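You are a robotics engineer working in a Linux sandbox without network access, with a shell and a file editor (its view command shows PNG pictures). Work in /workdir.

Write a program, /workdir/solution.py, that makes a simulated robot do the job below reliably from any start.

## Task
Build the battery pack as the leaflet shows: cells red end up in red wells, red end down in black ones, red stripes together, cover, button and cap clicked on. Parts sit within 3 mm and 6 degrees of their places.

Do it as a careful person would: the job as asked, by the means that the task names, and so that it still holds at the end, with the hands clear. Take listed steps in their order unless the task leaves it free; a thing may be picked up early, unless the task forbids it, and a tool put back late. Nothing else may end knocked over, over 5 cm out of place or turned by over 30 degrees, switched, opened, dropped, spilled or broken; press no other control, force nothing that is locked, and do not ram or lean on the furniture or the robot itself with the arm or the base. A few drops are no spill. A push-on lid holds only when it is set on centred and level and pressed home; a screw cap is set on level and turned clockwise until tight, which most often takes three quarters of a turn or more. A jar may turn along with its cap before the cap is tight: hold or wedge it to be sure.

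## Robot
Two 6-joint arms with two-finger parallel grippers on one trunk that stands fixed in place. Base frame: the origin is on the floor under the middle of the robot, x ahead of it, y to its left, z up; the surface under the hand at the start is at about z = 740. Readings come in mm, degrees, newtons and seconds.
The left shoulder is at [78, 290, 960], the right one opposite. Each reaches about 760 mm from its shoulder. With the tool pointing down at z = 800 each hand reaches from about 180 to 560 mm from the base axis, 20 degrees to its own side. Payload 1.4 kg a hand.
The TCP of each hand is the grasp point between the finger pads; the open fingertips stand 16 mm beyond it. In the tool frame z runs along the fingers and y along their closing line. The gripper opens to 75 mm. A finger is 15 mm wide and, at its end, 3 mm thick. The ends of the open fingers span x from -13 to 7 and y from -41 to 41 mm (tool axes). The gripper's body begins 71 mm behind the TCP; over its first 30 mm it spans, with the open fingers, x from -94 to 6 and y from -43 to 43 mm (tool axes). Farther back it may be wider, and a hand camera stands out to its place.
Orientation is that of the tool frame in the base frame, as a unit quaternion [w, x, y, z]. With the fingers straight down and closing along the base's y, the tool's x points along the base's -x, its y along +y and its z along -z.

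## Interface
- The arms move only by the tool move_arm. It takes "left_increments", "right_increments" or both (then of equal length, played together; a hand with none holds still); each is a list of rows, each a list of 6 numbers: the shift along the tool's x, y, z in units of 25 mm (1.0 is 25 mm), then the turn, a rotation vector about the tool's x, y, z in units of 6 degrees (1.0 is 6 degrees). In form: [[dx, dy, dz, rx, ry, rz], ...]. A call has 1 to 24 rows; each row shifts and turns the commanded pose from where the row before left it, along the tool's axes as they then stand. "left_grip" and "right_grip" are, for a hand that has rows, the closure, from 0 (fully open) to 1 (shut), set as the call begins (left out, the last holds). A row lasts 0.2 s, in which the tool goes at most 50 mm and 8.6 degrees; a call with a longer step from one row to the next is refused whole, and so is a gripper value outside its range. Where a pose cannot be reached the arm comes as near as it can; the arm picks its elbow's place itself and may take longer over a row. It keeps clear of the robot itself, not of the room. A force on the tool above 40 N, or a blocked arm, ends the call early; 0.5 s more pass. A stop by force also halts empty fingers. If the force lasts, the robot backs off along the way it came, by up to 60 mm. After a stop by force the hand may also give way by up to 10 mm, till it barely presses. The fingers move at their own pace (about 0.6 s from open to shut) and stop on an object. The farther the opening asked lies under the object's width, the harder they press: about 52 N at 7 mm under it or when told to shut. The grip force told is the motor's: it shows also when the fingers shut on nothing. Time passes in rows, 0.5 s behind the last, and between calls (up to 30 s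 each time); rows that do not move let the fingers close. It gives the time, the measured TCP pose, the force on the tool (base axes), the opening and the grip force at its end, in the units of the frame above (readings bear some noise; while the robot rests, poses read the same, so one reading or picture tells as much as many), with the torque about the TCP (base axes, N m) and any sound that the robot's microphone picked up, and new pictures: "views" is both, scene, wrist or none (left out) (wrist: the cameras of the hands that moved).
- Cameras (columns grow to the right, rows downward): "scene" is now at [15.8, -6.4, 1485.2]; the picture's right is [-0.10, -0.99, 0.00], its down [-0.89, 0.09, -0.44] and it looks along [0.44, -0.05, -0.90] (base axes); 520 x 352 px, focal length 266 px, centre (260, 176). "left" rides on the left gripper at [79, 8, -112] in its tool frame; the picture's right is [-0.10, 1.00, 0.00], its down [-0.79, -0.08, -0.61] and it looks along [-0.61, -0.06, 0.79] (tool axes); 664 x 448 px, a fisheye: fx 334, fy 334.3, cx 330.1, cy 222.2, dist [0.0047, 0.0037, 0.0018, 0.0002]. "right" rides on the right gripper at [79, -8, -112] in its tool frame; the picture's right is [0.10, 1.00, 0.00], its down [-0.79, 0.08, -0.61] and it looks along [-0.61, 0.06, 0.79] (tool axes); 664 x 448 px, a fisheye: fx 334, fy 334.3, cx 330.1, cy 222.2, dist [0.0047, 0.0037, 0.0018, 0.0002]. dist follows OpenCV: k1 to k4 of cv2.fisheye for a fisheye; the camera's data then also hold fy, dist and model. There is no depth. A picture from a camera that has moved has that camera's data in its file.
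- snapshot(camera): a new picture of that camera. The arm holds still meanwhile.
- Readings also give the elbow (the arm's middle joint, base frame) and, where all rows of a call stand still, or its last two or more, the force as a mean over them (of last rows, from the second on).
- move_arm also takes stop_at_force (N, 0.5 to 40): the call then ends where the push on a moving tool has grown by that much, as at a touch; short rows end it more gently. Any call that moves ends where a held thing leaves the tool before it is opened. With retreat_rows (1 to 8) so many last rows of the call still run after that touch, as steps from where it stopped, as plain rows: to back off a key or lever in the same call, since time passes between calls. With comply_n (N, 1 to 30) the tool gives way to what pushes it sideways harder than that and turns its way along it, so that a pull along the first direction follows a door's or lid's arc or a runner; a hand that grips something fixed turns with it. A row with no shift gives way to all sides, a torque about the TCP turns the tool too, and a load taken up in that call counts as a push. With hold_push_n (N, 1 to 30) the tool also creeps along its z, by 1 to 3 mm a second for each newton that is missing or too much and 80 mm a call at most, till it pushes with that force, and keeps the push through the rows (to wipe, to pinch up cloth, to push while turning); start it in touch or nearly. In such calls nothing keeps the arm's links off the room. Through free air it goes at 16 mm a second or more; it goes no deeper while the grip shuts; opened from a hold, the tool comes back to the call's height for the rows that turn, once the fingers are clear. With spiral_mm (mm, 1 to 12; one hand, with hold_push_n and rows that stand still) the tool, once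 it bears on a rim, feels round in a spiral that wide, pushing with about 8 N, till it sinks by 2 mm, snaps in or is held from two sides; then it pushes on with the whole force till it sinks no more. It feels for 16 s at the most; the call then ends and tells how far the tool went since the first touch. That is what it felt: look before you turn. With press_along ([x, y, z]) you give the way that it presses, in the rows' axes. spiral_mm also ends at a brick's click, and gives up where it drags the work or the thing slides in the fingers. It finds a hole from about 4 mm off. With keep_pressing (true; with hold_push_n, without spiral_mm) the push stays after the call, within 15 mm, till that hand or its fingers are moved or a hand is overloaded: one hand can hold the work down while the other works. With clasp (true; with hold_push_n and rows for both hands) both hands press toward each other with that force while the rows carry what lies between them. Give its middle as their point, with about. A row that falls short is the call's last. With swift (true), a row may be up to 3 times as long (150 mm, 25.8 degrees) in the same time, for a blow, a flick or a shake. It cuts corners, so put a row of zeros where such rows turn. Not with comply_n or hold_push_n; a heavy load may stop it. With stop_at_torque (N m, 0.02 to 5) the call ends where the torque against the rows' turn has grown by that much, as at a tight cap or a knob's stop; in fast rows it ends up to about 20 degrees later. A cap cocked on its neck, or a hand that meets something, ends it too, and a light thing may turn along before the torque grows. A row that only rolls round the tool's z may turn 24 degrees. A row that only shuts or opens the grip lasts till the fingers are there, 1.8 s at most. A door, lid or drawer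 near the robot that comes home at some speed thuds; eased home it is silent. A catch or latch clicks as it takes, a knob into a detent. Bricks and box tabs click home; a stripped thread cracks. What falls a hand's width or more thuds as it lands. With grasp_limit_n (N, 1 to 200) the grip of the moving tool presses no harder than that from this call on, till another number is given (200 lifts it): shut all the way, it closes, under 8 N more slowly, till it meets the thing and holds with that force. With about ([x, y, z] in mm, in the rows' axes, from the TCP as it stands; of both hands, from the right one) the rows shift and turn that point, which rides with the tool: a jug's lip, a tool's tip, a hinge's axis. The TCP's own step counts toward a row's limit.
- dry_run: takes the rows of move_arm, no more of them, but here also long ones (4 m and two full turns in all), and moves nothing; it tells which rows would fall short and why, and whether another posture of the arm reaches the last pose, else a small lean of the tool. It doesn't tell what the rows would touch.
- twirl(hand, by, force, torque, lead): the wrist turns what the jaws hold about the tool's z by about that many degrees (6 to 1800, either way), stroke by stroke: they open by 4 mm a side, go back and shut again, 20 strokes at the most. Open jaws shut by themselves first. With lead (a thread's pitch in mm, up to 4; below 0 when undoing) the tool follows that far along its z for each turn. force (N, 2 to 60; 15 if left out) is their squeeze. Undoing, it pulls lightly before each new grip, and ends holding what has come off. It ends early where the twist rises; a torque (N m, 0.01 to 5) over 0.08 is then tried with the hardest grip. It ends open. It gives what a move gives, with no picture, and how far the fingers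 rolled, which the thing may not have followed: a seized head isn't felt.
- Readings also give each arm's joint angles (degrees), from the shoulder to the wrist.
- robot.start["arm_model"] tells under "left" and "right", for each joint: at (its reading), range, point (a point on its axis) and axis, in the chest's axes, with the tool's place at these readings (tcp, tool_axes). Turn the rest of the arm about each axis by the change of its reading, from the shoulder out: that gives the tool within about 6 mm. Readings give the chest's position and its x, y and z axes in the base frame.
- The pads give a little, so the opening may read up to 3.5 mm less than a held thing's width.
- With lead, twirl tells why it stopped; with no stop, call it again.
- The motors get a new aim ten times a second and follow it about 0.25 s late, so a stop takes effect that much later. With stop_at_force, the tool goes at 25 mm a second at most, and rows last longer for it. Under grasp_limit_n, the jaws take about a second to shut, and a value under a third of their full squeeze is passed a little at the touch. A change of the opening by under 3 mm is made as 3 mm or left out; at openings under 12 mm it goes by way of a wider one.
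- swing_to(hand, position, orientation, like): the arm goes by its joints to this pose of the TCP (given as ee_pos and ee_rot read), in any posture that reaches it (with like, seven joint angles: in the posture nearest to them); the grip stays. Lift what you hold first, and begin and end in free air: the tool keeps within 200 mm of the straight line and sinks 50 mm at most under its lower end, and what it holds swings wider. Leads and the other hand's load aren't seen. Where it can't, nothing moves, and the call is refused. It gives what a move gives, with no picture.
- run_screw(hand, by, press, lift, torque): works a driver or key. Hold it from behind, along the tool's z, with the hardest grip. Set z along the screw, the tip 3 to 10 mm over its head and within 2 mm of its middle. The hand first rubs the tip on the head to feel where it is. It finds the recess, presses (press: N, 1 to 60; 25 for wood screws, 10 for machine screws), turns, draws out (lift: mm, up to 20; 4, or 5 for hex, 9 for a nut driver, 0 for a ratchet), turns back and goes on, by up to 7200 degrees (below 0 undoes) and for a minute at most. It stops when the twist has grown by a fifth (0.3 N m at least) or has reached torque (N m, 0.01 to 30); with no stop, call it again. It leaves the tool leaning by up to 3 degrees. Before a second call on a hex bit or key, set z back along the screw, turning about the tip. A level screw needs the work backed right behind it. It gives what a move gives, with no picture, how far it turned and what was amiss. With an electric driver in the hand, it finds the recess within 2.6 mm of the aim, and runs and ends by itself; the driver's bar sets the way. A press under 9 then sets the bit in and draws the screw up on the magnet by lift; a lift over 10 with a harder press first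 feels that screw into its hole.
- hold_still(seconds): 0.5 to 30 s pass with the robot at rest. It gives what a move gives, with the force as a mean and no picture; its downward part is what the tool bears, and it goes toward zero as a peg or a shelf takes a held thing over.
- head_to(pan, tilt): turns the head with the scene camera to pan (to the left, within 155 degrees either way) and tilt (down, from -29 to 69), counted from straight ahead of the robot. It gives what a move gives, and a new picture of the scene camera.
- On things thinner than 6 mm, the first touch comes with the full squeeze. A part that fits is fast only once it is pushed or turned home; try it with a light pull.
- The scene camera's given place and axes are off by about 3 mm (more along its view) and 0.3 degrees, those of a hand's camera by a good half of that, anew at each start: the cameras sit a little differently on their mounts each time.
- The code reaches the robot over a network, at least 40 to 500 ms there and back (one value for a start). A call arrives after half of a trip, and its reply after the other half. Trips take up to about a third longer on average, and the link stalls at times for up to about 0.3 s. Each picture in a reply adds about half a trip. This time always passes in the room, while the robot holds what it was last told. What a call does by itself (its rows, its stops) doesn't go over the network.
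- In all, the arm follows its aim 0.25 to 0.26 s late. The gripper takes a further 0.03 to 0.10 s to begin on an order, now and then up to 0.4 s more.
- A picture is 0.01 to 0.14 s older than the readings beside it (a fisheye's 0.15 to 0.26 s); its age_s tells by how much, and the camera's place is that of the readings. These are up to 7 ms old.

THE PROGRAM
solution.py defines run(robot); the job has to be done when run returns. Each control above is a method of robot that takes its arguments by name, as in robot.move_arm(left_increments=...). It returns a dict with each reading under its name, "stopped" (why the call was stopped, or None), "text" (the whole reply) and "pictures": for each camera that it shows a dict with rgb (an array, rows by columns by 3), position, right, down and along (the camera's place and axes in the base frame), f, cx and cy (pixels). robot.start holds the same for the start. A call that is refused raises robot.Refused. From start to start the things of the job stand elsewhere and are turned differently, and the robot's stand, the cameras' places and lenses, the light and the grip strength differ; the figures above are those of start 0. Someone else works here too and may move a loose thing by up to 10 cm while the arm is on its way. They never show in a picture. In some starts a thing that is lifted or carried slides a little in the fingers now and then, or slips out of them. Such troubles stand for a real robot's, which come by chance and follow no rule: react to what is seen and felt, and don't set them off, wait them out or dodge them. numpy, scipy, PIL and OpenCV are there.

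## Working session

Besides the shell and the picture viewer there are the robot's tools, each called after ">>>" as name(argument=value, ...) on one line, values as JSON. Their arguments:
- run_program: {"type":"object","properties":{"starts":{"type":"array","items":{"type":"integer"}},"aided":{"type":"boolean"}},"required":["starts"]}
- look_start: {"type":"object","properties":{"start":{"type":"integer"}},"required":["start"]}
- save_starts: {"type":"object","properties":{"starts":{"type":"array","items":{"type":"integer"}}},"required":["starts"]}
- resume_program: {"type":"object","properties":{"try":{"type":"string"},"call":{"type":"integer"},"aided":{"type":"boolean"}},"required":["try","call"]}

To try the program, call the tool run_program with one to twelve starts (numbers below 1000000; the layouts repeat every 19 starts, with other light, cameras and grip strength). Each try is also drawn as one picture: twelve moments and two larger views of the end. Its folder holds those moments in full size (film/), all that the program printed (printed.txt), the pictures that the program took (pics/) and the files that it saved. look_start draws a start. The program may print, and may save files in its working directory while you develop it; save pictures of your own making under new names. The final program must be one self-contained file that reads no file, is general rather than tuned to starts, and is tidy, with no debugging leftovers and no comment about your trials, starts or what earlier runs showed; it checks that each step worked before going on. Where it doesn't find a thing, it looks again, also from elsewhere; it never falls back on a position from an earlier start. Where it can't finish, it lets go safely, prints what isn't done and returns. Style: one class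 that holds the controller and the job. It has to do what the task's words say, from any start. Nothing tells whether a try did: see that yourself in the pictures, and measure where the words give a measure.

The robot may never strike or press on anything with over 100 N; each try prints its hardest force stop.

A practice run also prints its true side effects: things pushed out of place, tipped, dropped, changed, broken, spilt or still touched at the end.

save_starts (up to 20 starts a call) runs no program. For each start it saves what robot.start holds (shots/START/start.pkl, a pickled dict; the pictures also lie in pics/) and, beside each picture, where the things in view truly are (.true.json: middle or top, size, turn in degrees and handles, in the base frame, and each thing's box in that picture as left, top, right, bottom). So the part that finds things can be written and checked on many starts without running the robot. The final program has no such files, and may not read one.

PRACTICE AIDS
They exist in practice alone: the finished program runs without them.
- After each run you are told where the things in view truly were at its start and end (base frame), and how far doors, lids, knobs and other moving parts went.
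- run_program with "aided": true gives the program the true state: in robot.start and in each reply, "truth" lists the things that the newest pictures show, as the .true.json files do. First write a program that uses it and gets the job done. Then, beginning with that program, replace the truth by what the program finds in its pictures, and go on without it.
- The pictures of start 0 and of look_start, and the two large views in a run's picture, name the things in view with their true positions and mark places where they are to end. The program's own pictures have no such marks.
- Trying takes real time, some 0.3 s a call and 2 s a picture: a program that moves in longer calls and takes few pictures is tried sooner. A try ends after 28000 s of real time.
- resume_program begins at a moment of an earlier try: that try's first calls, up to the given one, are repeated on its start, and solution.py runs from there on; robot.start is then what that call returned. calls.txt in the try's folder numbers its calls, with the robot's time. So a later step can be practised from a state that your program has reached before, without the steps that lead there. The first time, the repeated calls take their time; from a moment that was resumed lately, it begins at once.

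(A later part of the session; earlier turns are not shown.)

```bash
cd /workdir && cat src/d_vision.py src/e_arm.py
```

```text
# ---------------------------------------------------------------- pictures

def make_view(picture, camera_pose=None):
    """A picture with its lens and camera pose; x of that pose is right, y down, z ahead."""
    given = Rotation.from_matrix(np.array([picture["right"], picture["down"], picture["along"]]).T)
    given = pose(picture["position"], given.as_matrix())
    fisheye = picture.get("model") == "fisheye"
    return Record(rgb=np.asarray(picture["rgb"], np.uint8), given=given,
                  pose=given if camera_pose is None else camera_pose, gain=np.ones(3, np.float32),
                  focal=np.array([picture["f"], picture.get("fy", picture["f"])]),
                  centre=np.array([picture["cx"], picture["cy"]]) - PIXEL_OFFSET[fisheye],
                  dist=np.array(picture["dist"]) if fisheye else None, blockers=[])


PIXEL_OFFSET = {True: 0.0, False: 0.5}


def lens_factor(view, theta):
    k, t2 = view.dist, theta * theta
    return 1 + t2 * (k[0] + t2 * (k[1] + t2 * (k[2] + t2 * k[3])))


def project(view, points):
    p = (points - view.pose[:3, 3]) @ view.pose[:3, :3]
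    if view.dist is None:
        scale = 1 / np.maximum(p[..., 2], 1.0)
    else:
        r = np.hypot(p[..., 0], p[..., 1]) + 1e-9
        theta = np.arctan2(r, p[..., 2])
        scale = theta * lens_factor(view, np.minimum(theta, 1.5)) / r
    return p[..., :2] * scale[..., None] * view.focal + view.centre


def rays_through(view, pixels):
    p = (pixels - view.centre) / view.focal
    if view.dist is None:
        return unit(np.c_[p, np.ones(len(p))]) @ view.pose[:3, :3].T
    theta = r = np.hypot(p[:, 0], p[:, 1]) + 1e-9
    for _ in range(4):
        theta = r / lens_factor(view, theta)
    return np.c_[p * (np.sin(theta) / r)[:, None], np.cos(theta)] @ view.pose[:3, :3].T


def in_picture(view, pixels, border=3):
    height, width = view.rgb.shape[:2]
    inside = ((pixels > border) & (pixels < [width - 1 - border, height - 1 - border])).all(-1)
    return inside & (np.linalg.norm(pixels - view.centre, axis=-1) < 1.06 * view.focal[0]
                     if view.dist is not None else True)


def sample(image, pixels):
    """The image's values at pixels given as an array of two axes."""
    pixels = pixels.astype(np.float32)
    return cv2.remap(image, pixels[..., 0], pixels[..., 1], cv2.INTER_LINEAR, borderMode=cv2.BORDER_REPLICATE)


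def smoothed(view, sigma):
    return cv2.GaussianBlur(view.rgb.astype(np.float32), (0, 0), sigma) * view.gain


def expected_edges(view, targets, others, most=900):
    """The edges of the targets that this view should show, with the change of colour across each."""
    eye, parts = view.pose[:3, 3], []
    for index, thing in enumerate(targets):
        m = thing.model
        facing = np.einsum("nij,nj->ni", m.normals, unit(apply(inv(thing.pose), eye) - m.points)) > 0
        sharp = (m.normals[:, 0] * m.normals[:, 1]).sum(1) < 0.7
        k = np.flatnonzero((facing[:, 0] != facing[:, 1]) & (sharp | ~m.hollow) | sharp & (facing[:, 0] | m.hollow))
        parts.append((apply(thing.pose, m.points[k]), m.tangents[k] @ thing.pose[:3, :3].T, np.full(len(k), index), sharp[k]))
    points, tangents, owner, sharp = (np.concatenate(c) for c in zip(*parts))
    pixels = project(view, points)
    along = project(view, points + 0.1 * tangents) - pixels
    along_share = np.linalg.norm(along, axis=1) * np.linalg.norm(points - eye, axis=1) / (0.1 * view.focal[0])
    k = np.flatnonzero(in_picture(view, pixels) & (along_share > 0.2))
    if len(k) > 3 * most:
        k = np.sort(np.random.default_rng(0).choice(k, 3 * most, replace=False))
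    points, pixels, owner, sharp, across = points[k], pixels[k], owner[k], sharp[k], unit(along[k])[:, ::-1] * [1, -1]
    things = [*targets, *others, *view.blockers]
    offsets = np.array([-1.5, -0.1, 0.1, 1.5])[:, None, None]
    hit = cast(things, eye, rays_through(view, (pixels + offsets * across).reshape(-1, 2)), len(targets))
    depth, met, colour = hit.depth.reshape(4, -1), hit.thing.reshape(4, -1), hit.colour.reshape(4, -1, 3)
    gap = depth - np.linalg.norm(points - eye, axis=1)
    own = ((met[1:3] == owner) & (abs(gap[1:3]) < np.where(sharp, 1, 5) + depth[1:3].clip(0, 2000) / 250)).any(0)
    free = ((met == owner) | (gap > -4)).all(0)
    change, shiny = colour[3] - colour[0], hit.shiny.reshape(4, -1)[[0, 3]].any(0)
    contrast = np.linalg.norm(change, axis=1) / (np.linalg.norm(colour[3] + colour[0], axis=1) / 2 + 60)
    is_edge = np.linalg.norm(colour[2] - colour[1], axis=1) > 0.4 * np.linalg.norm(change, axis=1)
    k = np.flatnonzero(own & free & is_edge & (contrast > 0.09))
    return Record(points=points[k], pixels=pixels[k], across=across[k], change=unit(change[k]), shiny=shiny[k],
                  contrast=contrast[k], view=view)


def edge_motion(edges, pivot):
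    """How the edges' pixels move with a twist of their things about the pivot."""
    view, arm = edges.view, edges.points - pivot
    by_shift = np.stack([project(view, edges.points + 0.01 * e) - edges.pixels for e in np.eye(3)], -1) / 0.01
    return np.concatenate([by_shift, np.radians(np.cross(arm[:, None], by_shift))], -1)


def edge_strength(edges, slope, brightness):
    """How well colour slopes, one row for each edge point, agree with the expected change."""
    size = np.linalg.norm(slope, axis=-1)
    agreed = np.maximum(np.einsum("nkc,nc->nk", slope, edges.change), 0.25 * size)
    return np.where(edges.shiny[:, None], size, agreed) / (brightness + 60)


def edge_candidates(edges, reach):
    """The three likeliest places of each edge point along its normal: offsets and weights."""
    steps = np.arange(-reach - 1, reach + 1.1, 0.5)
    image, along = smoothed(edges.view, 0.6), edges.across[:, None, ::-1] * [1, -1]
    line = edges.pixels[:, None] + steps[:, None] * edges.across[:, None]
    profile = sum(sample(image, line + s * along) for s in (-1, 0, 1)) / 3
    slope = (profile[:, 3:] - profile[:, :-3]) / 1.5
    score = edge_strength(edges, slope, np.linalg.norm(profile[:, 3:] + profile[:, :-3], axis=-1) / 2)
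    raw = np.linalg.norm(slope, axis=-1)
    raw = np.where(edges.shiny[:, None], raw, np.maximum(np.einsum("nkc,nc->nk", slope, edges.change), 0.25 * raw))
    before, here, after = raw[:, :-2], raw[:, 1:-1], raw[:, 2:]
    peak = np.where((here > before) & (here >= after), score[:, 1:-1], 0)
    fine = 0.25 * (before - after) / np.minimum(before - 2 * here + after, -1e-6)
    best = np.argsort(-peak, 1)[:, :3]
    offset = np.take_along_axis(steps[2:-3] + 0.25 + fine, best, 1)
    strength = np.take_along_axis(peak, best, 1)
    usual = 0.012 + 0.06 * np.minimum(edges.contrast, 1)[:, None]
    return offset, strength ** 2 / (strength ** 2 + usual ** 2)


def rough_twist(all_edges, motions, centre, cov, rounds=4, count=700):
    """The twist, drawn from the given spread, that lays most edges on slopes of their pictures."""
    rng, root = np.random.default_rng(0), np.linalg.cholesky(cov + 1e-9 * np.eye(6))
    best, width = np.zeros(6), 1.0
    wobble = np.sqrt(np.mean(np.concatenate([((m @ root) ** 2).sum((1, 2)) for m in motions])))
    for _ in range(rounds):
        draws = best + width * rng.standard_normal((count, 6)) * (np.arange(count) > 0)[:, None]
        score = -0.01 * (draws ** 2).sum(1) * sum(min(len(m), 250) for m in motions) / 6
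        sigma = float(np.clip(wobble * width / 6, 1.0, 4.0))
        for edges, motion in zip(all_edges, motions):
            k = np.unique(np.linspace(0, len(motion) - 1, 250).astype(int))
            image = smoothed(edges.view, sigma)
            at = edges.pixels[k, None] + np.einsum("nij,kj->nki", motion[k], centre + draws @ root.T)
            a, b = (sample(image, at + s * sigma * edges.across[k, None]) for s in (-1, 1))
            strength = edge_strength(Record(change=edges.change[k], shiny=edges.shiny[k]), b - a,
                                     np.linalg.norm(a + b, axis=-1) / 2)
            score += (strength / (strength + 0.04 + 0.25 * edges.contrast[k, None])).sum(0)
        best, width = draws[score.argmax()], width * 0.45
    return centre + root @ best


def fit_twist(find_edges, start, cov, sign=1, search=False, reaches=(5, 3)):
    """Refines a pose by edges. find_edges(pose) lists the edges expected in each view at that pose.

    sign is 1 for the pose of a thing and -1 for that of the camera. The result tells the pose, what the
    edges alone know of it (information), its covariance and the share of edge points that were met.
    """
    T, prior = start, np.linalg.inv(cov)
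    fit = Record(pose=T, information=np.zeros((6, 6)), cov=cov, support=0.0, count=0)
    for reach in ((None,) if search else ()) + tuple(reaches):
        all_edges = [e for e in find_edges(T) if len(e.points) > 2]
        if not all_edges:
            return fit
        motions = [sign * edge_motion(e, T[:3, 3]) for e in all_edges]
        home = twist_between(T, start)
        if reach is None:
            T = moved(T, rough_twist(all_edges, motions, home, cov))
            continue
        J = np.concatenate([np.einsum("nij,ni->nj", m, e.across) for e, m in zip(all_edges, motions)])
        offset, weight = (np.concatenate(c) for c in zip(*[edge_candidates(e, reach) for e in all_edges]))
        trust = np.concatenate([np.full(len(m), min(1, 60 / len(m)) / 0.5 ** 2) for m in motions])
        step = np.zeros(6)
        for sigma in np.geomspace(reach / 1.6, 0.7, 8):
            share = weight * np.exp(-0.5 * ((offset - (J @ step)[:, None]) / sigma) ** 2)
            total = share.sum(1)
            share = share / (total + 0.05)[:, None] * weight * trust[:, None]
            information = (J * share.sum(1)[:, None]).T @ J
            step = np.linalg.solve(information + prior, J.T @ (share * offset).sum(1) + prior @ home)
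        T = moved(T, step)
        met = (weight * (abs(offset - (J @ step)[:, None]) < 1.2)).max(1)
        fit = Record(pose=T, information=information, cov=np.linalg.inv(information + prior),
                     support=float(met.mean()), count=len(met))
    return fit


def fit_things(things, views, others, cov, search=False, reaches=(5, 3)):
    """The pose of a thing, and of any that move with it, from views whose cameras are known."""
    middle = things[0].pose @ pose(things[0].model.middle)

    def find_edges(T):
        trial = [thing(t.model, T @ inv(middle) @ t.pose) for t in things]
        return [expected_edges(v, trial, others) for v in views]

    fit = fit_twist(find_edges, middle, cov, 1, search, reaches)
    fit.pose = fit.pose @ pose(-things[0].model.middle)
    return fit


def from_elsewhere(view, T):
    """The view with another guess of its camera's pose. What blocks the view rides with the camera."""
    blockers = [thing(b.model, T @ inv(view.pose) @ b.pose) for b in view.blockers]
    return Record(**{**vars(view), "pose": T, "blockers": blockers})


def fit_camera(view, marks, others, cov, search=False, reaches=(5, 3)):
    """The pose of a camera from things whose poses are known."""
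    return fit_twist(lambda T: [expected_edges(from_elsewhere(view, T), marks, others)], view.pose, cov, -1, search, reaches)


# ---------------------------------------------------------------- the arms

HANDS = ("left", "right")
SIDE = {"left": 1, "right": -1}
JOINT_RANGE = np.array([[-148, 173], [-88, 118], [24, 175], [-88, 88], [2, 178], [-118, 118]], float)
STIFFNESS = np.array([80.0, 80, 80, 10, 10, 10])  # N m for each radian by which a joint trails its command
FRICTION = np.array([0.17, 0.42, 0.3, 0.3, 0.18, 0.22])  # degrees by which a moving joint trails
LINK_LOADS = ((1.3, (0, 0, 132)), (1.0, (-30, 0, 122)), (0.45, (0, 0, 37)), (0.35, (0, 0, 25)), (0.7, (9, 0, 76)))
SHOULDER, UPPER_ARM, FOREARM, WRIST, TOOL_OFFSET = (60, 300, 960), 264, (-60, 0, 245), 74, (44, 0, 166)
POINTING_DOWN = turn("y", 180)

# What a calibration holds: a twist of the shoulder, joint offsets, the sag of joints 2 to 5 for each N m,
# and a twist of the tool; with the values and the sigmas that are assumed before anything is measured.
UNCALIBRATED = np.r_[0, 0, -4, 0, -1, 0, np.zeros(6), 0.1, 0.1, 0.5, 0.5, np.zeros(6)]
CALIBRATION_SIGMA = np.r_[10, 5, 5, 0.5, 0.8, 0.1, [1.6] * 6, 0.08, 0.08, 0.4, 0.4, [0.6] * 3, [0.15] * 3]


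def joint_frames(hand, q):
    """The frames of the six joints and of the tool."""
    s, q = SIDE[hand], np.moveaxis(np.asarray(q, float), -1, 0)
    links = (pose(np.multiply(SHOULDER, (1, s, 1))) @ turn("z", -s * q[0]), shift(20) @ turn("y", q[1]),
             shift(z=UPPER_ARM) @ turn("y", q[2]), pose(FOREARM) @ turn("y", q[3]),
             shift(z=WRIST) @ turn("x", -s * (q[4] - 90)), turn("z", -s * q[5]), pose(TOOL_OFFSET))
    frames = [links[0]]
    for link in links[1:]:
        frames.append(frames[-1] @ link)
    return frames


def tool_at(hand, q):
    return joint_frames(hand, q)[-1]


def joints_for(hand, T):
    """The joint angles that put the tool at T; beyond the reach the elbow's angle falls out of its range."""
    s, R = SIDE[hand], T[..., :3, :3]
    w = T[..., :3, 3] - R @ TOOL_OFFSET - np.multiply(SHOULDER, (1, s, 1))
    swivel = heading(w)
    M = turn("z", -swivel)[..., :3, :3] @ R
    pitch = np.arctan2(M[..., 0, 2], M[..., 2, 2]) % (2 * np.pi)
    r, z = length(w[..., :2]) - 20 - WRIST * np.sin(pitch), w[..., 2] - WRIST * np.cos(pitch)
    fore = np.hypot(FOREARM[0], FOREARM[2])
    bend = np.arccos(np.clip((r * r + z * z - UPPER_ARM ** 2 - fore ** 2) / (2 * UPPER_ARM * fore), -1, 1))
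    lift = np.arctan2(r, z) - np.arctan2(fore * np.sin(bend), UPPER_ARM + fore * np.cos(bend))
    elbow = bend + np.arctan2(-FOREARM[0], FOREARM[2])
    return np.degrees(np.stack([np.radians(-s * swivel), lift, elbow, pitch - lift - elbow,
                                np.pi / 2 + s * np.arcsin(np.clip(M[..., 1, 2], -1, 1)),
                                -s * np.arctan2(M[..., 1, 0], M[..., 1, 1])], -1))


def range_left(q):
    return np.minimum(q - JOINT_RANGE[:, 0], JOINT_RANGE[:, 1] - q).min(-1)


def torques(hand, frames, point, force, joints=6):
    """What a force at a point asks of the first so many joints."""
    axes = zip((2, 1, 1, 1, 0, 2), (-SIDE[hand], 1, 1, 1, -SIDE[hand], -SIDE[hand]))
    return np.stack([(j < joints) * sign * (np.cross(point - F[..., :3, 3], force) * F[..., :3, axis]).sum(-1) / 1000
                     for j, (F, (axis, sign)) in enumerate(zip(frames, axes))], -1)


def joint_error(hand, calibration, true_q):
    frames = joint_frames(hand, true_q)
    load = sum(torques(hand, frames, apply(frames[j], centre), -9.81 * mass * UP, j + 1)
               for j, (mass, centre) in enumerate(LINK_LOADS, 1))
    return calibration[6:12] + np.r_[0, calibration[12:16], 0] * load


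def shoulder_error(hand, calibration):
    shoulder = pose(np.multiply(SHOULDER, (1, SIDE[hand], 1)))
    return moved(shoulder, calibration[:6]) @ inv(shoulder)


def true_tool(hand, calibration, q):
    """Where the tool truly is when the joints read q."""
    true_q = q + joint_error(hand, calibration, q + joint_error(hand, calibration, q))
    return shoulder_error(hand, calibration) @ tool_at(hand, true_q) @ moved(np.eye(4), calibration[16:])


def readings_for(hand, calibration, T):
    """What the joints read when the tool truly is at T."""
    true_q = joints_for(hand, inv(shoulder_error(hand, calibration)) @ T @ inv(moved(np.eye(4), calibration[16:])))
    q = true_q - joint_error(hand, calibration, true_q)
    q[..., 2] = np.where(true_q[..., 2] < JOINT_RANGE[2, 0] - 8, 0, q[..., 2])
    return q


def calibrate(hand, calibration, sightings, mount):
    """Fits a calibration to the camera poses that pictures gave. Returns it and its covariance."""
    prior = np.diag(CALIBRATION_SIGMA ** -2.0)
    q, seen, weight = (np.array([getattr(s, name) for s in sightings]) for name in ("q", "camera", "weight"))
    for _ in range(2):
        here = true_tool(hand, calibration, q) @ mount
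        J, miss = camera_motion(hand, calibration, q, mount), twist_between(here, seen)
        surprise = np.einsum("ni,nij,nj->n", miss, weight, miss)
        weighted = np.swapaxes(J, 1, 2) @ weight / np.maximum(1, surprise / max(20, 3 * np.median(surprise)))[:, None, None]
        cov = np.linalg.inv(prior + (weighted @ J).sum(0))
        calibration = calibration + cov @ (np.einsum("nij,nj->i", weighted, miss) + prior @ (UNCALIBRATED - calibration))
    return calibration, cov


def camera_motion(hand, calibration, q, mount):
    """How the camera's pose changes with each number of the calibration."""
    here = true_tool(hand, calibration, q) @ mount
    return np.stack([twist_between(here, true_tool(hand, calibration + 0.01 * e, q) @ mount) / 0.01
                     for e in np.eye(len(calibration))], -1)
```

```bash
cd /workdir && cat src/f_find.py src/g_paths.py
```

```text
# ---------------------------------------------------------------- finding things

def find_bench(view, board_z):
    """The bench's frame, which lies in the nest, from a picture of the head camera."""
    pixel = 4.0
    xs, ys = np.arange(-50, 950, pixel), np.arange(-850, 850, pixel)
    plane = np.stack([*np.meshgrid(xs, ys, indexing="ij"), np.full((len(xs), len(ys)), board_z)], -1)

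    def detail(image):
        image = np.log(image.astype(np.float32) + 20)
        return np.tanh(4 * (cv2.GaussianBlur(image, (0, 0), 1) - cv2.GaussianBlur(image, (0, 0), 6)))

    seen = detail(sample(smoothed(view, 0.6), project(view, plane)))
    around = np.stack([*np.meshgrid(np.arange(-260, 261, pixel), np.arange(-460, 461, pixel), indexing="ij")], -1)
    rays = unit(np.c_[around.reshape(-1, 2), np.full(around[..., 0].size, -3000.0)])
    fits = []
    for yaw in range(-105, -74, 5):
        things = [thing(shape, turn("z", yaw)) for shape in (GROUND, BENCH, TRAY)]
        drawn = detail(cast(things, 3000 * UP, rays).colour.reshape(*around.shape[:2], 3))
        _, score, _, (column, row) = cv2.minMaxLoc(cv2.matchTemplate(seen, drawn, cv2.TM_CCOEFF_NORMED))
        fits.append((score, shift(xs[row] + 260, ys[column] + 460, board_z) @ turn("z", yaw)))
    T = max(fits, key=lambda fit: fit[0])[1]
    return fit_things([thing(BENCH, T), thing(TRAY, T)], [view], [thing(GROUND, T)], spread(8, 8, 3, 0.01, 0.01, 2), True)


def find_leaflet(view, bench):
    """The leaflet stands on the table behind the board."""
    fits = [fit_things([thing(LEAFLET, bench @ shift(x, 185, -BOARD_HEIGHT + 4) @ turn("z", 90))], [view],
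                       [thing(GROUND, bench)], spread(20, 25, 1, 0.5, 0.5, 5), True) for x in range(-120, 121, 60)]
    return max(fits, key=lambda fit: fit.support)


def find_camera(view, marks, others, cov):
    """A camera's pose from things whose poses are known; while the arm is little known, the search starts from many guesses."""
    doubt = np.sqrt(np.trace(cov[3:, 3:]))
    if doubt < 1.5:
        fit = fit_camera(view, marks, others, cov, doubt > 0.6)
        if fit.support > 0.68:
            return fit
        wider = fit_camera(view, marks, others, cov + spread(2, 2, 2, 0.5, 0.5, 0.5), True, (8, 5, 3))
        return wider if wider.support > fit.support + 0.05 else fit
    guess, fits = view.pose, []
    for twist in np.random.default_rng(0).multivariate_normal(np.zeros(6), cov, 40) * (np.arange(40) > 0)[:, None]:
        fits.append(fit_camera(from_elsewhere(view, moved(guess, twist)), marks, others, cov, True, (8, 5, 3)))
        if len(fits) > 2 and max(fit.support for fit in fits) > 0.75:
            break
    return max(fits, key=lambda fit: fit.support)


def balance(view, things):
    """Sets a view's gain so that the board, or else the table, shows its usual colour."""
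    height, width = view.rgb.shape[:2]
    pixels = np.stack(np.meshgrid(np.arange(8, width, 16), np.arange(8, height, 16)), -1).reshape(-1, 2)
    pixels = pixels[in_picture(view, pixels)]
    hit = cast([*things, *view.blockers], view.pose[:3, 3], rays_through(view, pixels))
    for colour in (BOARD, TABLE):
        on_it = pixels[(abs(hit.colour - colour) < 1).all(1) & (hit.depth < 900)]
        if len(on_it) > 25:
            seen = np.percentile(view.rgb[on_it[:, 1], on_it[:, 0]], 60, axis=0)
            view.gain = (np.array(colour) / np.maximum(seen, 10)).astype(np.float32)
            return


# ---------------------------------------------------------------- finding loose parts

UNLIKE = 5.0  # the most that a pixel can differ from a tone
TABLE_TOP = np.stack(np.meshgrid(np.arange(-530, 641, 5), np.arange(-230, 251, 5)), -1)  # in the bench's frame


def tone(rgb):
    """A colour as two hues and a brightness, each in units of its usual scatter."""
    r, g, b = np.moveaxis(np.log(np.asarray(rgb, np.float32) + 12), -1, 0)
    return np.stack([(r - g) / 0.1, (g - b) / 0.15, g / 0.45], -1)


def mismatch(seen, expected, shiny=False):
    """How unlike two tones are, with allowance for glare."""
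    change, to_white = seen - expected, tone((255, 255, 250)) - expected
    glare = np.clip((change * to_white).sum(-1) / (to_white ** 2).sum(-1), 0, np.where(shiny, np.float32(1), np.float32(0.3)))
    return np.minimum(0.5 * ((change - glare[..., None] * to_white) ** 2).sum(-1) + 2.5 * glare, UNLIKE)


def presence(part, view, others):
    """The share of a part's pixels that look more like it than like what is behind it; nan if too little shows."""
    corners = project(view, apply(part.pose, part.model.corners))
    pixels = np.stack(np.meshgrid(*np.linspace(corners.min(0), corners.max(0), 30).T), -1).reshape(-1, 2)
    pixels = pixels[in_picture(view, pixels)]
    rays, rest = rays_through(view, pixels), [*others, *view.blockers]
    there, gone = (cast(things, view.pose[:3, 3], rays) for things in ([part, *rest], rest))
    seen = tone(smoothed(view, 0.6)[tuple(pixels.round().astype(int).T[::-1])])
    unlike_it, unlike_behind = (mismatch(seen, tone(hit.colour), hit.shiny) for hit in (there, gone))
    may_glare = there.shiny & (unlike_behind <= unlike_it) & (unlike_it < 3.5)
    telling = (there.thing == 0) & (mismatch(tone(there.colour), tone(gone.colour)) > 1.2) & ~may_glare
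    return np.mean((unlike_it < unlike_behind)[telling]) if telling.sum() > 60 else np.nan


def level_at(bench, points):
    """The height of the board or the table under points."""
    on_board = (abs(apply(inv(bench), points)[..., :2] - BOARD_MIDDLE) < np.divide(BOARD_SIZE, 2)).all(-1)
    return bench[2, 3] - BOARD_HEIGHT * ~on_board


def settled(poses, size, bench):
    """Level boxes of this size, let down onto the board, the table, or the board's edge."""
    local = apply(inv(bench), poses[:, :3, 3])[:, :2] - BOARD_MIDDLE
    beyond = (local - local.clip(-np.divide(BOARD_SIZE, 2), np.divide(BOARD_SIZE, 2))) @ bench[:3, :2].T
    half = abs(np.einsum("ni,nij->nj", unit(beyond), poses[:, :3, :3])) @ size / 2
    slope = np.where(length(beyond) < half, np.minimum(BOARD_HEIGHT / (length(beyond) + half + 1e-6), 0.6), 0)
    drop = level_at(bench, poses[:, :3, 3]) + half * slope + size[2] / 2 - poses[:, 2, 3]
    return moved(poses, np.c_[drop[:, None] * UP, np.cross(UP, unit(beyond)) * np.degrees(np.arcsin(slope))[:, None]])


def unexplained(view, known):
    """A half-size picture: its tones, how ill the known things explain them, and how far off those things are."""
    seen = tone(smoothed(view, 0.8)[::2, ::2])
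    pixels = np.stack(np.meshgrid(np.arange(0, view.rgb.shape[1], 4), np.arange(0, view.rgb.shape[0], 4)), -1)
    things = [*known, *view.blockers]
    hit = cast(things, view.pose[:3, 3], rays_through(view, pixels.reshape(-1, 2)))
    motley = np.array([t.model in (LEAFLET, SURROUNDINGS, STAND, PALM) for t in things] + [True])[hit.thing]
    maps = np.c_[tone(hit.colour), hit.shiny, motley, hit.depth.clip(0, 3000)].reshape(*pixels.shape[:2], 6)
    maps = np.pad(maps.repeat(2, 0).repeat(2, 1), ((2, 2), (2, 2), (0, 0)), "edge").astype(np.float32)
    height, width = seen.shape[:2]
    near = [maps[i:i + height, j:j + width] for i, j in ((2, 2), (1, 1), (1, 4), (4, 1), (4, 4))]
    misfit = np.min([np.minimum(mismatch(seen, m[..., :3], m[..., 3] > 0), UNLIKE - 4.2 * m[..., 4]) for m in near], 0)
    misfit = np.minimum(misfit, mismatch(seen, tone(TEAL)) + 1)
    depth = np.where(in_picture(view, np.indices((height, width)).transpose(1, 2, 0)[..., ::-1] * 2), near[0][..., 5], 0)
    return Record(view=view, image=np.dstack([seen, misfit]).astype(np.float32), depth=depth.astype(np.float32))


def read_off(evidence, points):
    """The tone and the misfit at points, given in two axes, and whether each point is in sight."""
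    pixels = project(evidence.view, points) / 2
    values = sample(evidence.image, pixels)
    return values[..., :3], values[..., 3], length(points - evidence.view.pose[:3, 3]) < sample(evidence.depth, pixels) + 7


def skin(shape, rest):
    """Points all over a part that rests this way round, with their outward directions and tones."""
    low, high = apply(rest, shape.corners).min(0), apply(rest, shape.corners).max(0)
    rest, size = pose(-(low + high) / 2) @ rest, high - low
    filled = Record(**{**vars(shape), "solids": [Record(**{**vars(s), "holes": ()}) for s in shape.solids]})
    step, columns = np.sqrt((size[0] * size[1] + 2 * size[2] * size[:2].sum()) / 150), []
    for normal in np.vstack([np.eye(3), -np.eye(3)[:2]]):
        counts = np.where(normal == 0, np.ceil(size / step), 1).astype(int)
        grid = (np.indices(counts).reshape(3, -1).T + 0.5) / counts * size - size / 2
        rays = unit(grid - 3000 * normal)
        outer, inner = (cast([thing(m, rest)], 3000 * normal, rays) for m in (filled, shape))
        k = np.flatnonzero(inner.thing == 0)
        area = np.prod((size / counts)[normal == 0])
        columns.append((3000 * normal + rays[k] * outer.depth[k, None], np.tile(area * normal, (len(k), 1)),
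                        tone(inner.colour[k]), inner.shiny[k]))
    points, normals, tones, shiny = (np.concatenate(c) for c in zip(*columns))
    alike, share, main = mismatch(tones[:, None], tones) < 0.7, length(normals) * (0.4 + (normals[:, 2] > 0)), []
    share /= share.sum()
    while (alike @ share).max() > 0.15:
        main.append((alike @ share).argmax())
        share[alike[main[-1]]] = 0
    return Record(rest=rest, size=size, points=points, normals=normals, tones=tones, shiny=shiny, main=main)


def colour_gain(surface, poses, evidences):
    """By how much a part at each of the poses would explain the pictures better, and the area of it in sight."""
    points, gain, area = apply(poses, surface.points), 0, 0
    for evidence in evidences:
        seen, misfit, in_sight = read_off(evidence, points)
        toward = unit(apply(inv(poses), evidence.view.pose[:3, 3]))
        weight = np.maximum(toward @ surface.normals.T, 0) * in_sight / len(evidences)
        gain += (weight * np.clip(misfit - mismatch(seen, surface.tones, surface.shiny), -3, 3)).sum(1)
        area += weight.sum(1)
    return gain, area


def likely_spots(surfaces, evidences, bench, count):
    """Where on the table top the pictures show a part's colours."""
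    floor = apply(bench, np.dstack([TABLE_TOP, np.zeros(TABLE_TOP.shape[:2])]))
    floor[..., 2], best = level_at(bench, floor), -np.inf
    for surface in surfaces[::2]:
        total, weight = 0, 0.3
        for evidence in evidences:
            points = floor + UP * (surface.size[2] / 2 + surface.points[:, 2].mean())
            seen, misfit, in_sight = read_off(evidence, points)
            share = in_sight * (300 / length(points - evidence.view.pose[:3, 3])).clip(0, 1) ** 4
            fit = np.min([mismatch(seen, surface.tones[k], surface.shiny[k]) for k in surface.main], 0)
            total, weight = total + share * np.clip(misfit - fit, -2, 3), weight + share
        best = np.maximum(best, cv2.GaussianBlur(total / weight, (0, 0), surface.size[:2].min() / 20))
    spots = []
    while len(spots) < count and best.max() > 0.25:
        spots.append(floor[np.unravel_index(best.argmax(), best.shape)])
        best[length((floor - spots[-1])[..., :2]) < max(17, 0.55 * surfaces[0].size[:2].max())] = 0
    return spots


def colour_pose(surface, spot, evidences, bench, count=120):
    """The pose near a spot at which a part's colours best explain the pictures: first at rest, then free."""
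    rng, reach = np.random.default_rng(0), 0.2 * surface.size[:2].max()
    best = pose(spot) @ turn("z", np.arange(0, 360, 15))
    for shrink, free in ((1, 0), (0.7, 0), (0.5, 0), (0.3, 0), (0.3, 1), (0.2, 0.7), (0.13, 0.45), (0.08, 0.3), (0.05, 0.2)):
        twists = rng.standard_normal((count, 6)) * [reach * shrink, reach * shrink, 4 * free, 9 * free, 9 * free, 20 * shrink]
        poses = moved(best[np.arange(count) % len(best)], twists)
        poses[::4] = poses[::4] @ turn("z", 90 * rng.integers(1, 4, count // 4))
        if not free:
            poses = settled(pose(poses[:, :3, 3]) @ turn("z", heading(poses[:, :3, 0])), surface.size, bench)
        poses = np.vstack([poses, best[:3]]) if shrink < 1 else poses
        gain, area = colour_gain(surface, poses, evidences)
        order = np.argsort(-gain * (0.97 + 0.03 * (poses[:, 2, 2] > 0.9999)))[:int(3 + 12 * shrink)]
        best = poses[order]
    return Record(pose=best[0] @ surface.rest, gain=gain[order[0]], area=area[order[0]])


def nearest_evidence(evidences, point, count=5):
    """The pictures that show a point from nearest by."""
    around = point + np.array([[(0, 0, 0), (15, 0, 0), (-15, 0, 0), (0, 15, 0), (0, -15, 0)]])
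    showing = [e for e in evidences if read_off(e, around)[2].mean() > 0.5]
    return sorted(showing, key=lambda e: length(e.view.pose[:3, 3] - point))[:count]


def overlap(a, b):
    """Whether two things would have to share room."""
    return any(distance_to(apply(s.pose, 0.7 * s.model.points[::3] + 0.3 * s.model.middle), [t], 5).min() < -1
               or length(apply(s.pose, s.model.middle) - apply(t.pose, t.model.middle)) < 12 for s, t in ((a, b), (b, a)))


def resting_pose(shape, T, views, known, bench):
    """A loose part's pose by its edges. It lies level on the board or the table unless they clearly say otherwise."""
    free = fit_things([thing(shape, T)], views, known, spread(3, 3, 3, 5, 5, 5), True, (4, 3))
    middle, axes = apply(free.pose, shape.middle), np.vstack([free.pose[:3, :3].T, -free.pose[:3, :3].T])
    top = axes[axes[:, 2].argmax()]
    T = moved(free.pose @ pose(shape.middle), np.r_[0, 0, 0, unit(np.cross(top, UP)) * angle_between(top, UP)]) @ pose(-shape.middle)
    T[2, 3] += level_at(bench, middle) - apply(T, shape.corners)[:, 2].min()
    level = fit_things([thing(shape, T)], views, known, spread(2, 2, 0.4, 0.1, 0.1, 4), True, (4, 3))
    return level if level.support > free.support - 0.04 and angle_between(top, UP) < 8 or level.support > free.support else free


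def find_parts(wanted, views, known, bench, any_rest=False):
    """Looks for parts all over the table top. wanted lists one model for each part."""
    evidences, guesses, found = [unexplained(view, known) for view in views], [], []
    for shape in {id(shape): shape for shape in wanted}.values():
        surfaces = [skin(shape, rest) for rest in shape.rests + shape.odd_rests * any_rest]
        for spot in likely_spots(surfaces, evidences, bench, sum(w is shape for w in wanted) + 4):
            near = nearest_evidence(evidences, spot + UP * shape.high[2] * 0.7)
            guesses += [Record(shape=shape, views=[e.view for e in near], **vars(colour_pose(surface, spot, near, bench)))
                        for surface in surfaces if near]
    for guess in sorted(guesses, key=lambda guess: -guess.gain):
        part = thing(guess.shape, guess.pose)
        missing = sum(w is guess.shape for w in wanted) - sum(t.model is guess.shape for t in found)
        if missing and guess.gain > 0.4 * guess.area and not any(overlap(part, t) for t in found):
            fit = max((resting_pose(guess.shape, guess.pose @ T, guess.views[:4], known + found, bench)
                       for T in guess.shape.lookalikes), key=lambda fit: fit.support)
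            if fit.support > 0.56:
                found.append(thing(guess.shape, fit.pose))
    return found


# ---------------------------------------------------------------- room to move

def finger_cloud():
    """Balls (x, y, z, radius) that cover the finger at +y when the jaws are shut."""
    sections, balls = np.array(FINGER_SECTIONS), []
    for z in (16, 12, 8, 3, -3, -11, -20, -30, -40, -50, -62):
        front, back, thick = (np.interp(-z, -sections[:, 0], sections[:, k]) for k in (1, 2, 3))
        gap = 4 + (16 - z) / 10
        balls += [(x, y, z, (16 - z) / 30) for x in np.linspace(back, front, int((front - back) / gap) + 2)
                  for y in np.linspace(0, thick, int(thick / 12) + 2)]
    return np.array(balls)


FINGER_CLOUD = finger_cloud()
PALM_CLOUD = np.array([(x, y, z, 12) for x in np.linspace(-85, -2, 7) for y in np.linspace(-45, 45, 7) for z in (-73, -92)]
                      + [(x, 0, -140, 18) for x in range(0, 81, 16)]
                      + [(86, y, -121, 32) for y in (-8, 8)]
                      + [(-44, 0, -125, 42), (-44, 0, -170, 48), (-44, 0, -230, 70)], float)


def hand_cloud(opening):
    one = FINGER_CLOUD + (0, opening / 2, 0, 0)
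    return np.vstack([one, one * (1, -1, 1, 1), PALM_CLOUD])


OUTLINE = ConvexHull(hand_cloud(40)[:, :3] + np.outer(hand_cloud(40)[:, 3], (0, 0, 1))).vertices


def part_cloud(shape, T):
    """Points on a part's edges, for a part that lies at T in the tool frame."""
    points = shape.points[~shape.hollow]
    points = points[np.unique(np.round(points / 7), axis=0, return_index=True)[1]]
    return np.c_[apply(T, points), np.zeros(len(points))]


def distance_to(points, things, most):
    """How far points are from the nearest of the things, up to a limit; hollows count as filled."""
    gap, low, high = np.full(len(points), float(most)), points.min(0), points.max(0)
    for t in things:
        middle = apply(t.pose, t.model.middle)
        if length(middle - middle.clip(low, high)) > t.model.radius + most:
            continue
        local = apply(inv(t.pose), points)
        near = np.flatnonzero(((local > t.model.low - most) & (local < t.model.high + most)).all(1))
        for solid in t.model.solids if len(near) else ():
            if not solid.painted:
                gap[near] = np.minimum(gap[near], (local[near] @ solid.normals.T - solid.offsets).max(1))
    return gap


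def clearance(tools, cloud, things, most=40):
    """The room that is left round a cloud of balls, for each of the tool poses."""
    points, gap = apply(tools, cloud[:, :3]), np.empty(np.shape(tools)[:-2] + (len(cloud),))
    for group in (cloud[:, 3] <= 12, cloud[:, 3] > 12):
        if group.any():
            some = points[..., group, :]
            gap[..., group] = distance_to(some.reshape(-1, 3), things, most + cloud[group, 3].max()).reshape(some.shape[:-1])
    return np.minimum((gap - cloud[:, 3]).min(-1), most)


def travelled(tools):
    """The way covered along tool poses; a turn counts as the way of the hand's far corners."""
    twist = twist_between(tools[:-1], tools[1:])
    return np.r_[0, np.cumsum(np.maximum(length(twist[:, :3]), 5.0 * length(twist[:, 3:])) + 1e-6)]


def resampled(values, at, places):
    return np.stack([np.interp(places, at, column) for column in values.T], -1)


def raised(hand, calibration, q, height):
    """Joint angles along a lift by this height, drawn in toward the shoulder where the reach ends."""
    T, way = true_tool(hand, calibration, q), [q]
    inward = unit((np.multiply(SHOULDER, (1, SIDE[hand], 1)) - T[:3, 3]) * (1, 1, 0))
    for up in np.linspace(0, height, int(np.ceil(height / 15)) + 1)[1:]:
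        options = readings_for(hand, calibration, pose(up * UP + np.outer(np.arange(0, 160, 4), inward)) @ T)
        fine = np.flatnonzero(range_left(options) > min(2, range_left(q)) - 0.01)
        way += [options[fine[0]]] if len(fine) else []
    return way


def find_path(hand, calibration, start, goal, cloud, things, margin=20):
    """Joint angles from start to goal, up, over and down again, as low as leaves room; with the room left."""
    ends = true_tool(hand, calibration, np.array([start, goal]))
    lows, at_ends = apply(ends, cloud[:, :3])[..., 2].min(1), clearance(ends, cloud, things)
    levels = [lows.min()] + [z for z in lows.min() + np.arange(20, 260, 25)]
    best = None
    for level in levels:
        first, last = (raised(hand, calibration, q, max(0, level - low)) for q, low in zip((start, goal), lows))
        corners = np.array(first[:-1] + list(np.linspace(first[-1], last[-1], 12)) + last[-2::-1])
        way = travelled(true_tool(hand, calibration, corners))
        places = np.linspace(0, way[-1], int(way[-1] / 9) + 3)
        path = resampled(corners, way, places)
        room = clearance(true_tool(hand, calibration, path), cloud, things)
        wanted = np.minimum(margin, np.minimum(at_ends[0] - 1.5 + 0.2 * np.maximum(places - 70, 0),
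                                               at_ends[1] - 1.5 + 0.2 * np.maximum(way[-1] - places - 70, 0)))
        found = Record(joints=path, way=places, room=room, lack=(wanted - room).max())
        best = found if best is None or found.lack < best.lack - 1 else best
        if found.lack <= 0:
            break
    return best


def paced(path, fastest=40.0):
    """One set of joint angles for each row: slow at the ends and where room is scarce."""
    step = np.clip(1.2 * path.room, 9, fastest)
    step[[0, -1]] = 7
    step = np.sqrt((step ** 2 + 22 * abs(path.way[:, None] - path.way)).min(1))
    rows = np.r_[0, np.cumsum(np.diff(path.way) * 2 / (step[1:] + step[:-1]))]
    return resampled(path.joints, rows, np.linspace(0, rows[-1], int(np.ceil(rows[-1])) + 1)[1:])


def viewpoints(hand, mount, point, distance):
    """Tool poses from which the hand's camera sees a point clear of the fingers, with their awkwardness."""
    yaw, lean = (a.ravel() for a in np.meshgrid(np.arange(-100, 101, 20), np.arange(-20, 51, 10)))
    outward = heading(point - np.multiply(SHOULDER, (1, SIDE[hand], 1)))
    seen_at = mount[:3, 3] + distance * np.array([-np.sin(np.radians(16)), 0, np.cos(np.radians(16))])
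    tools = pose(point) @ turn("z", outward / 2 + yaw) @ turn("y", -lean) @ POINTING_DOWN @ pose(-seen_at)
    return tools, (yaw / 40) ** 2 + ((lean + 5) / 20) ** 2
```

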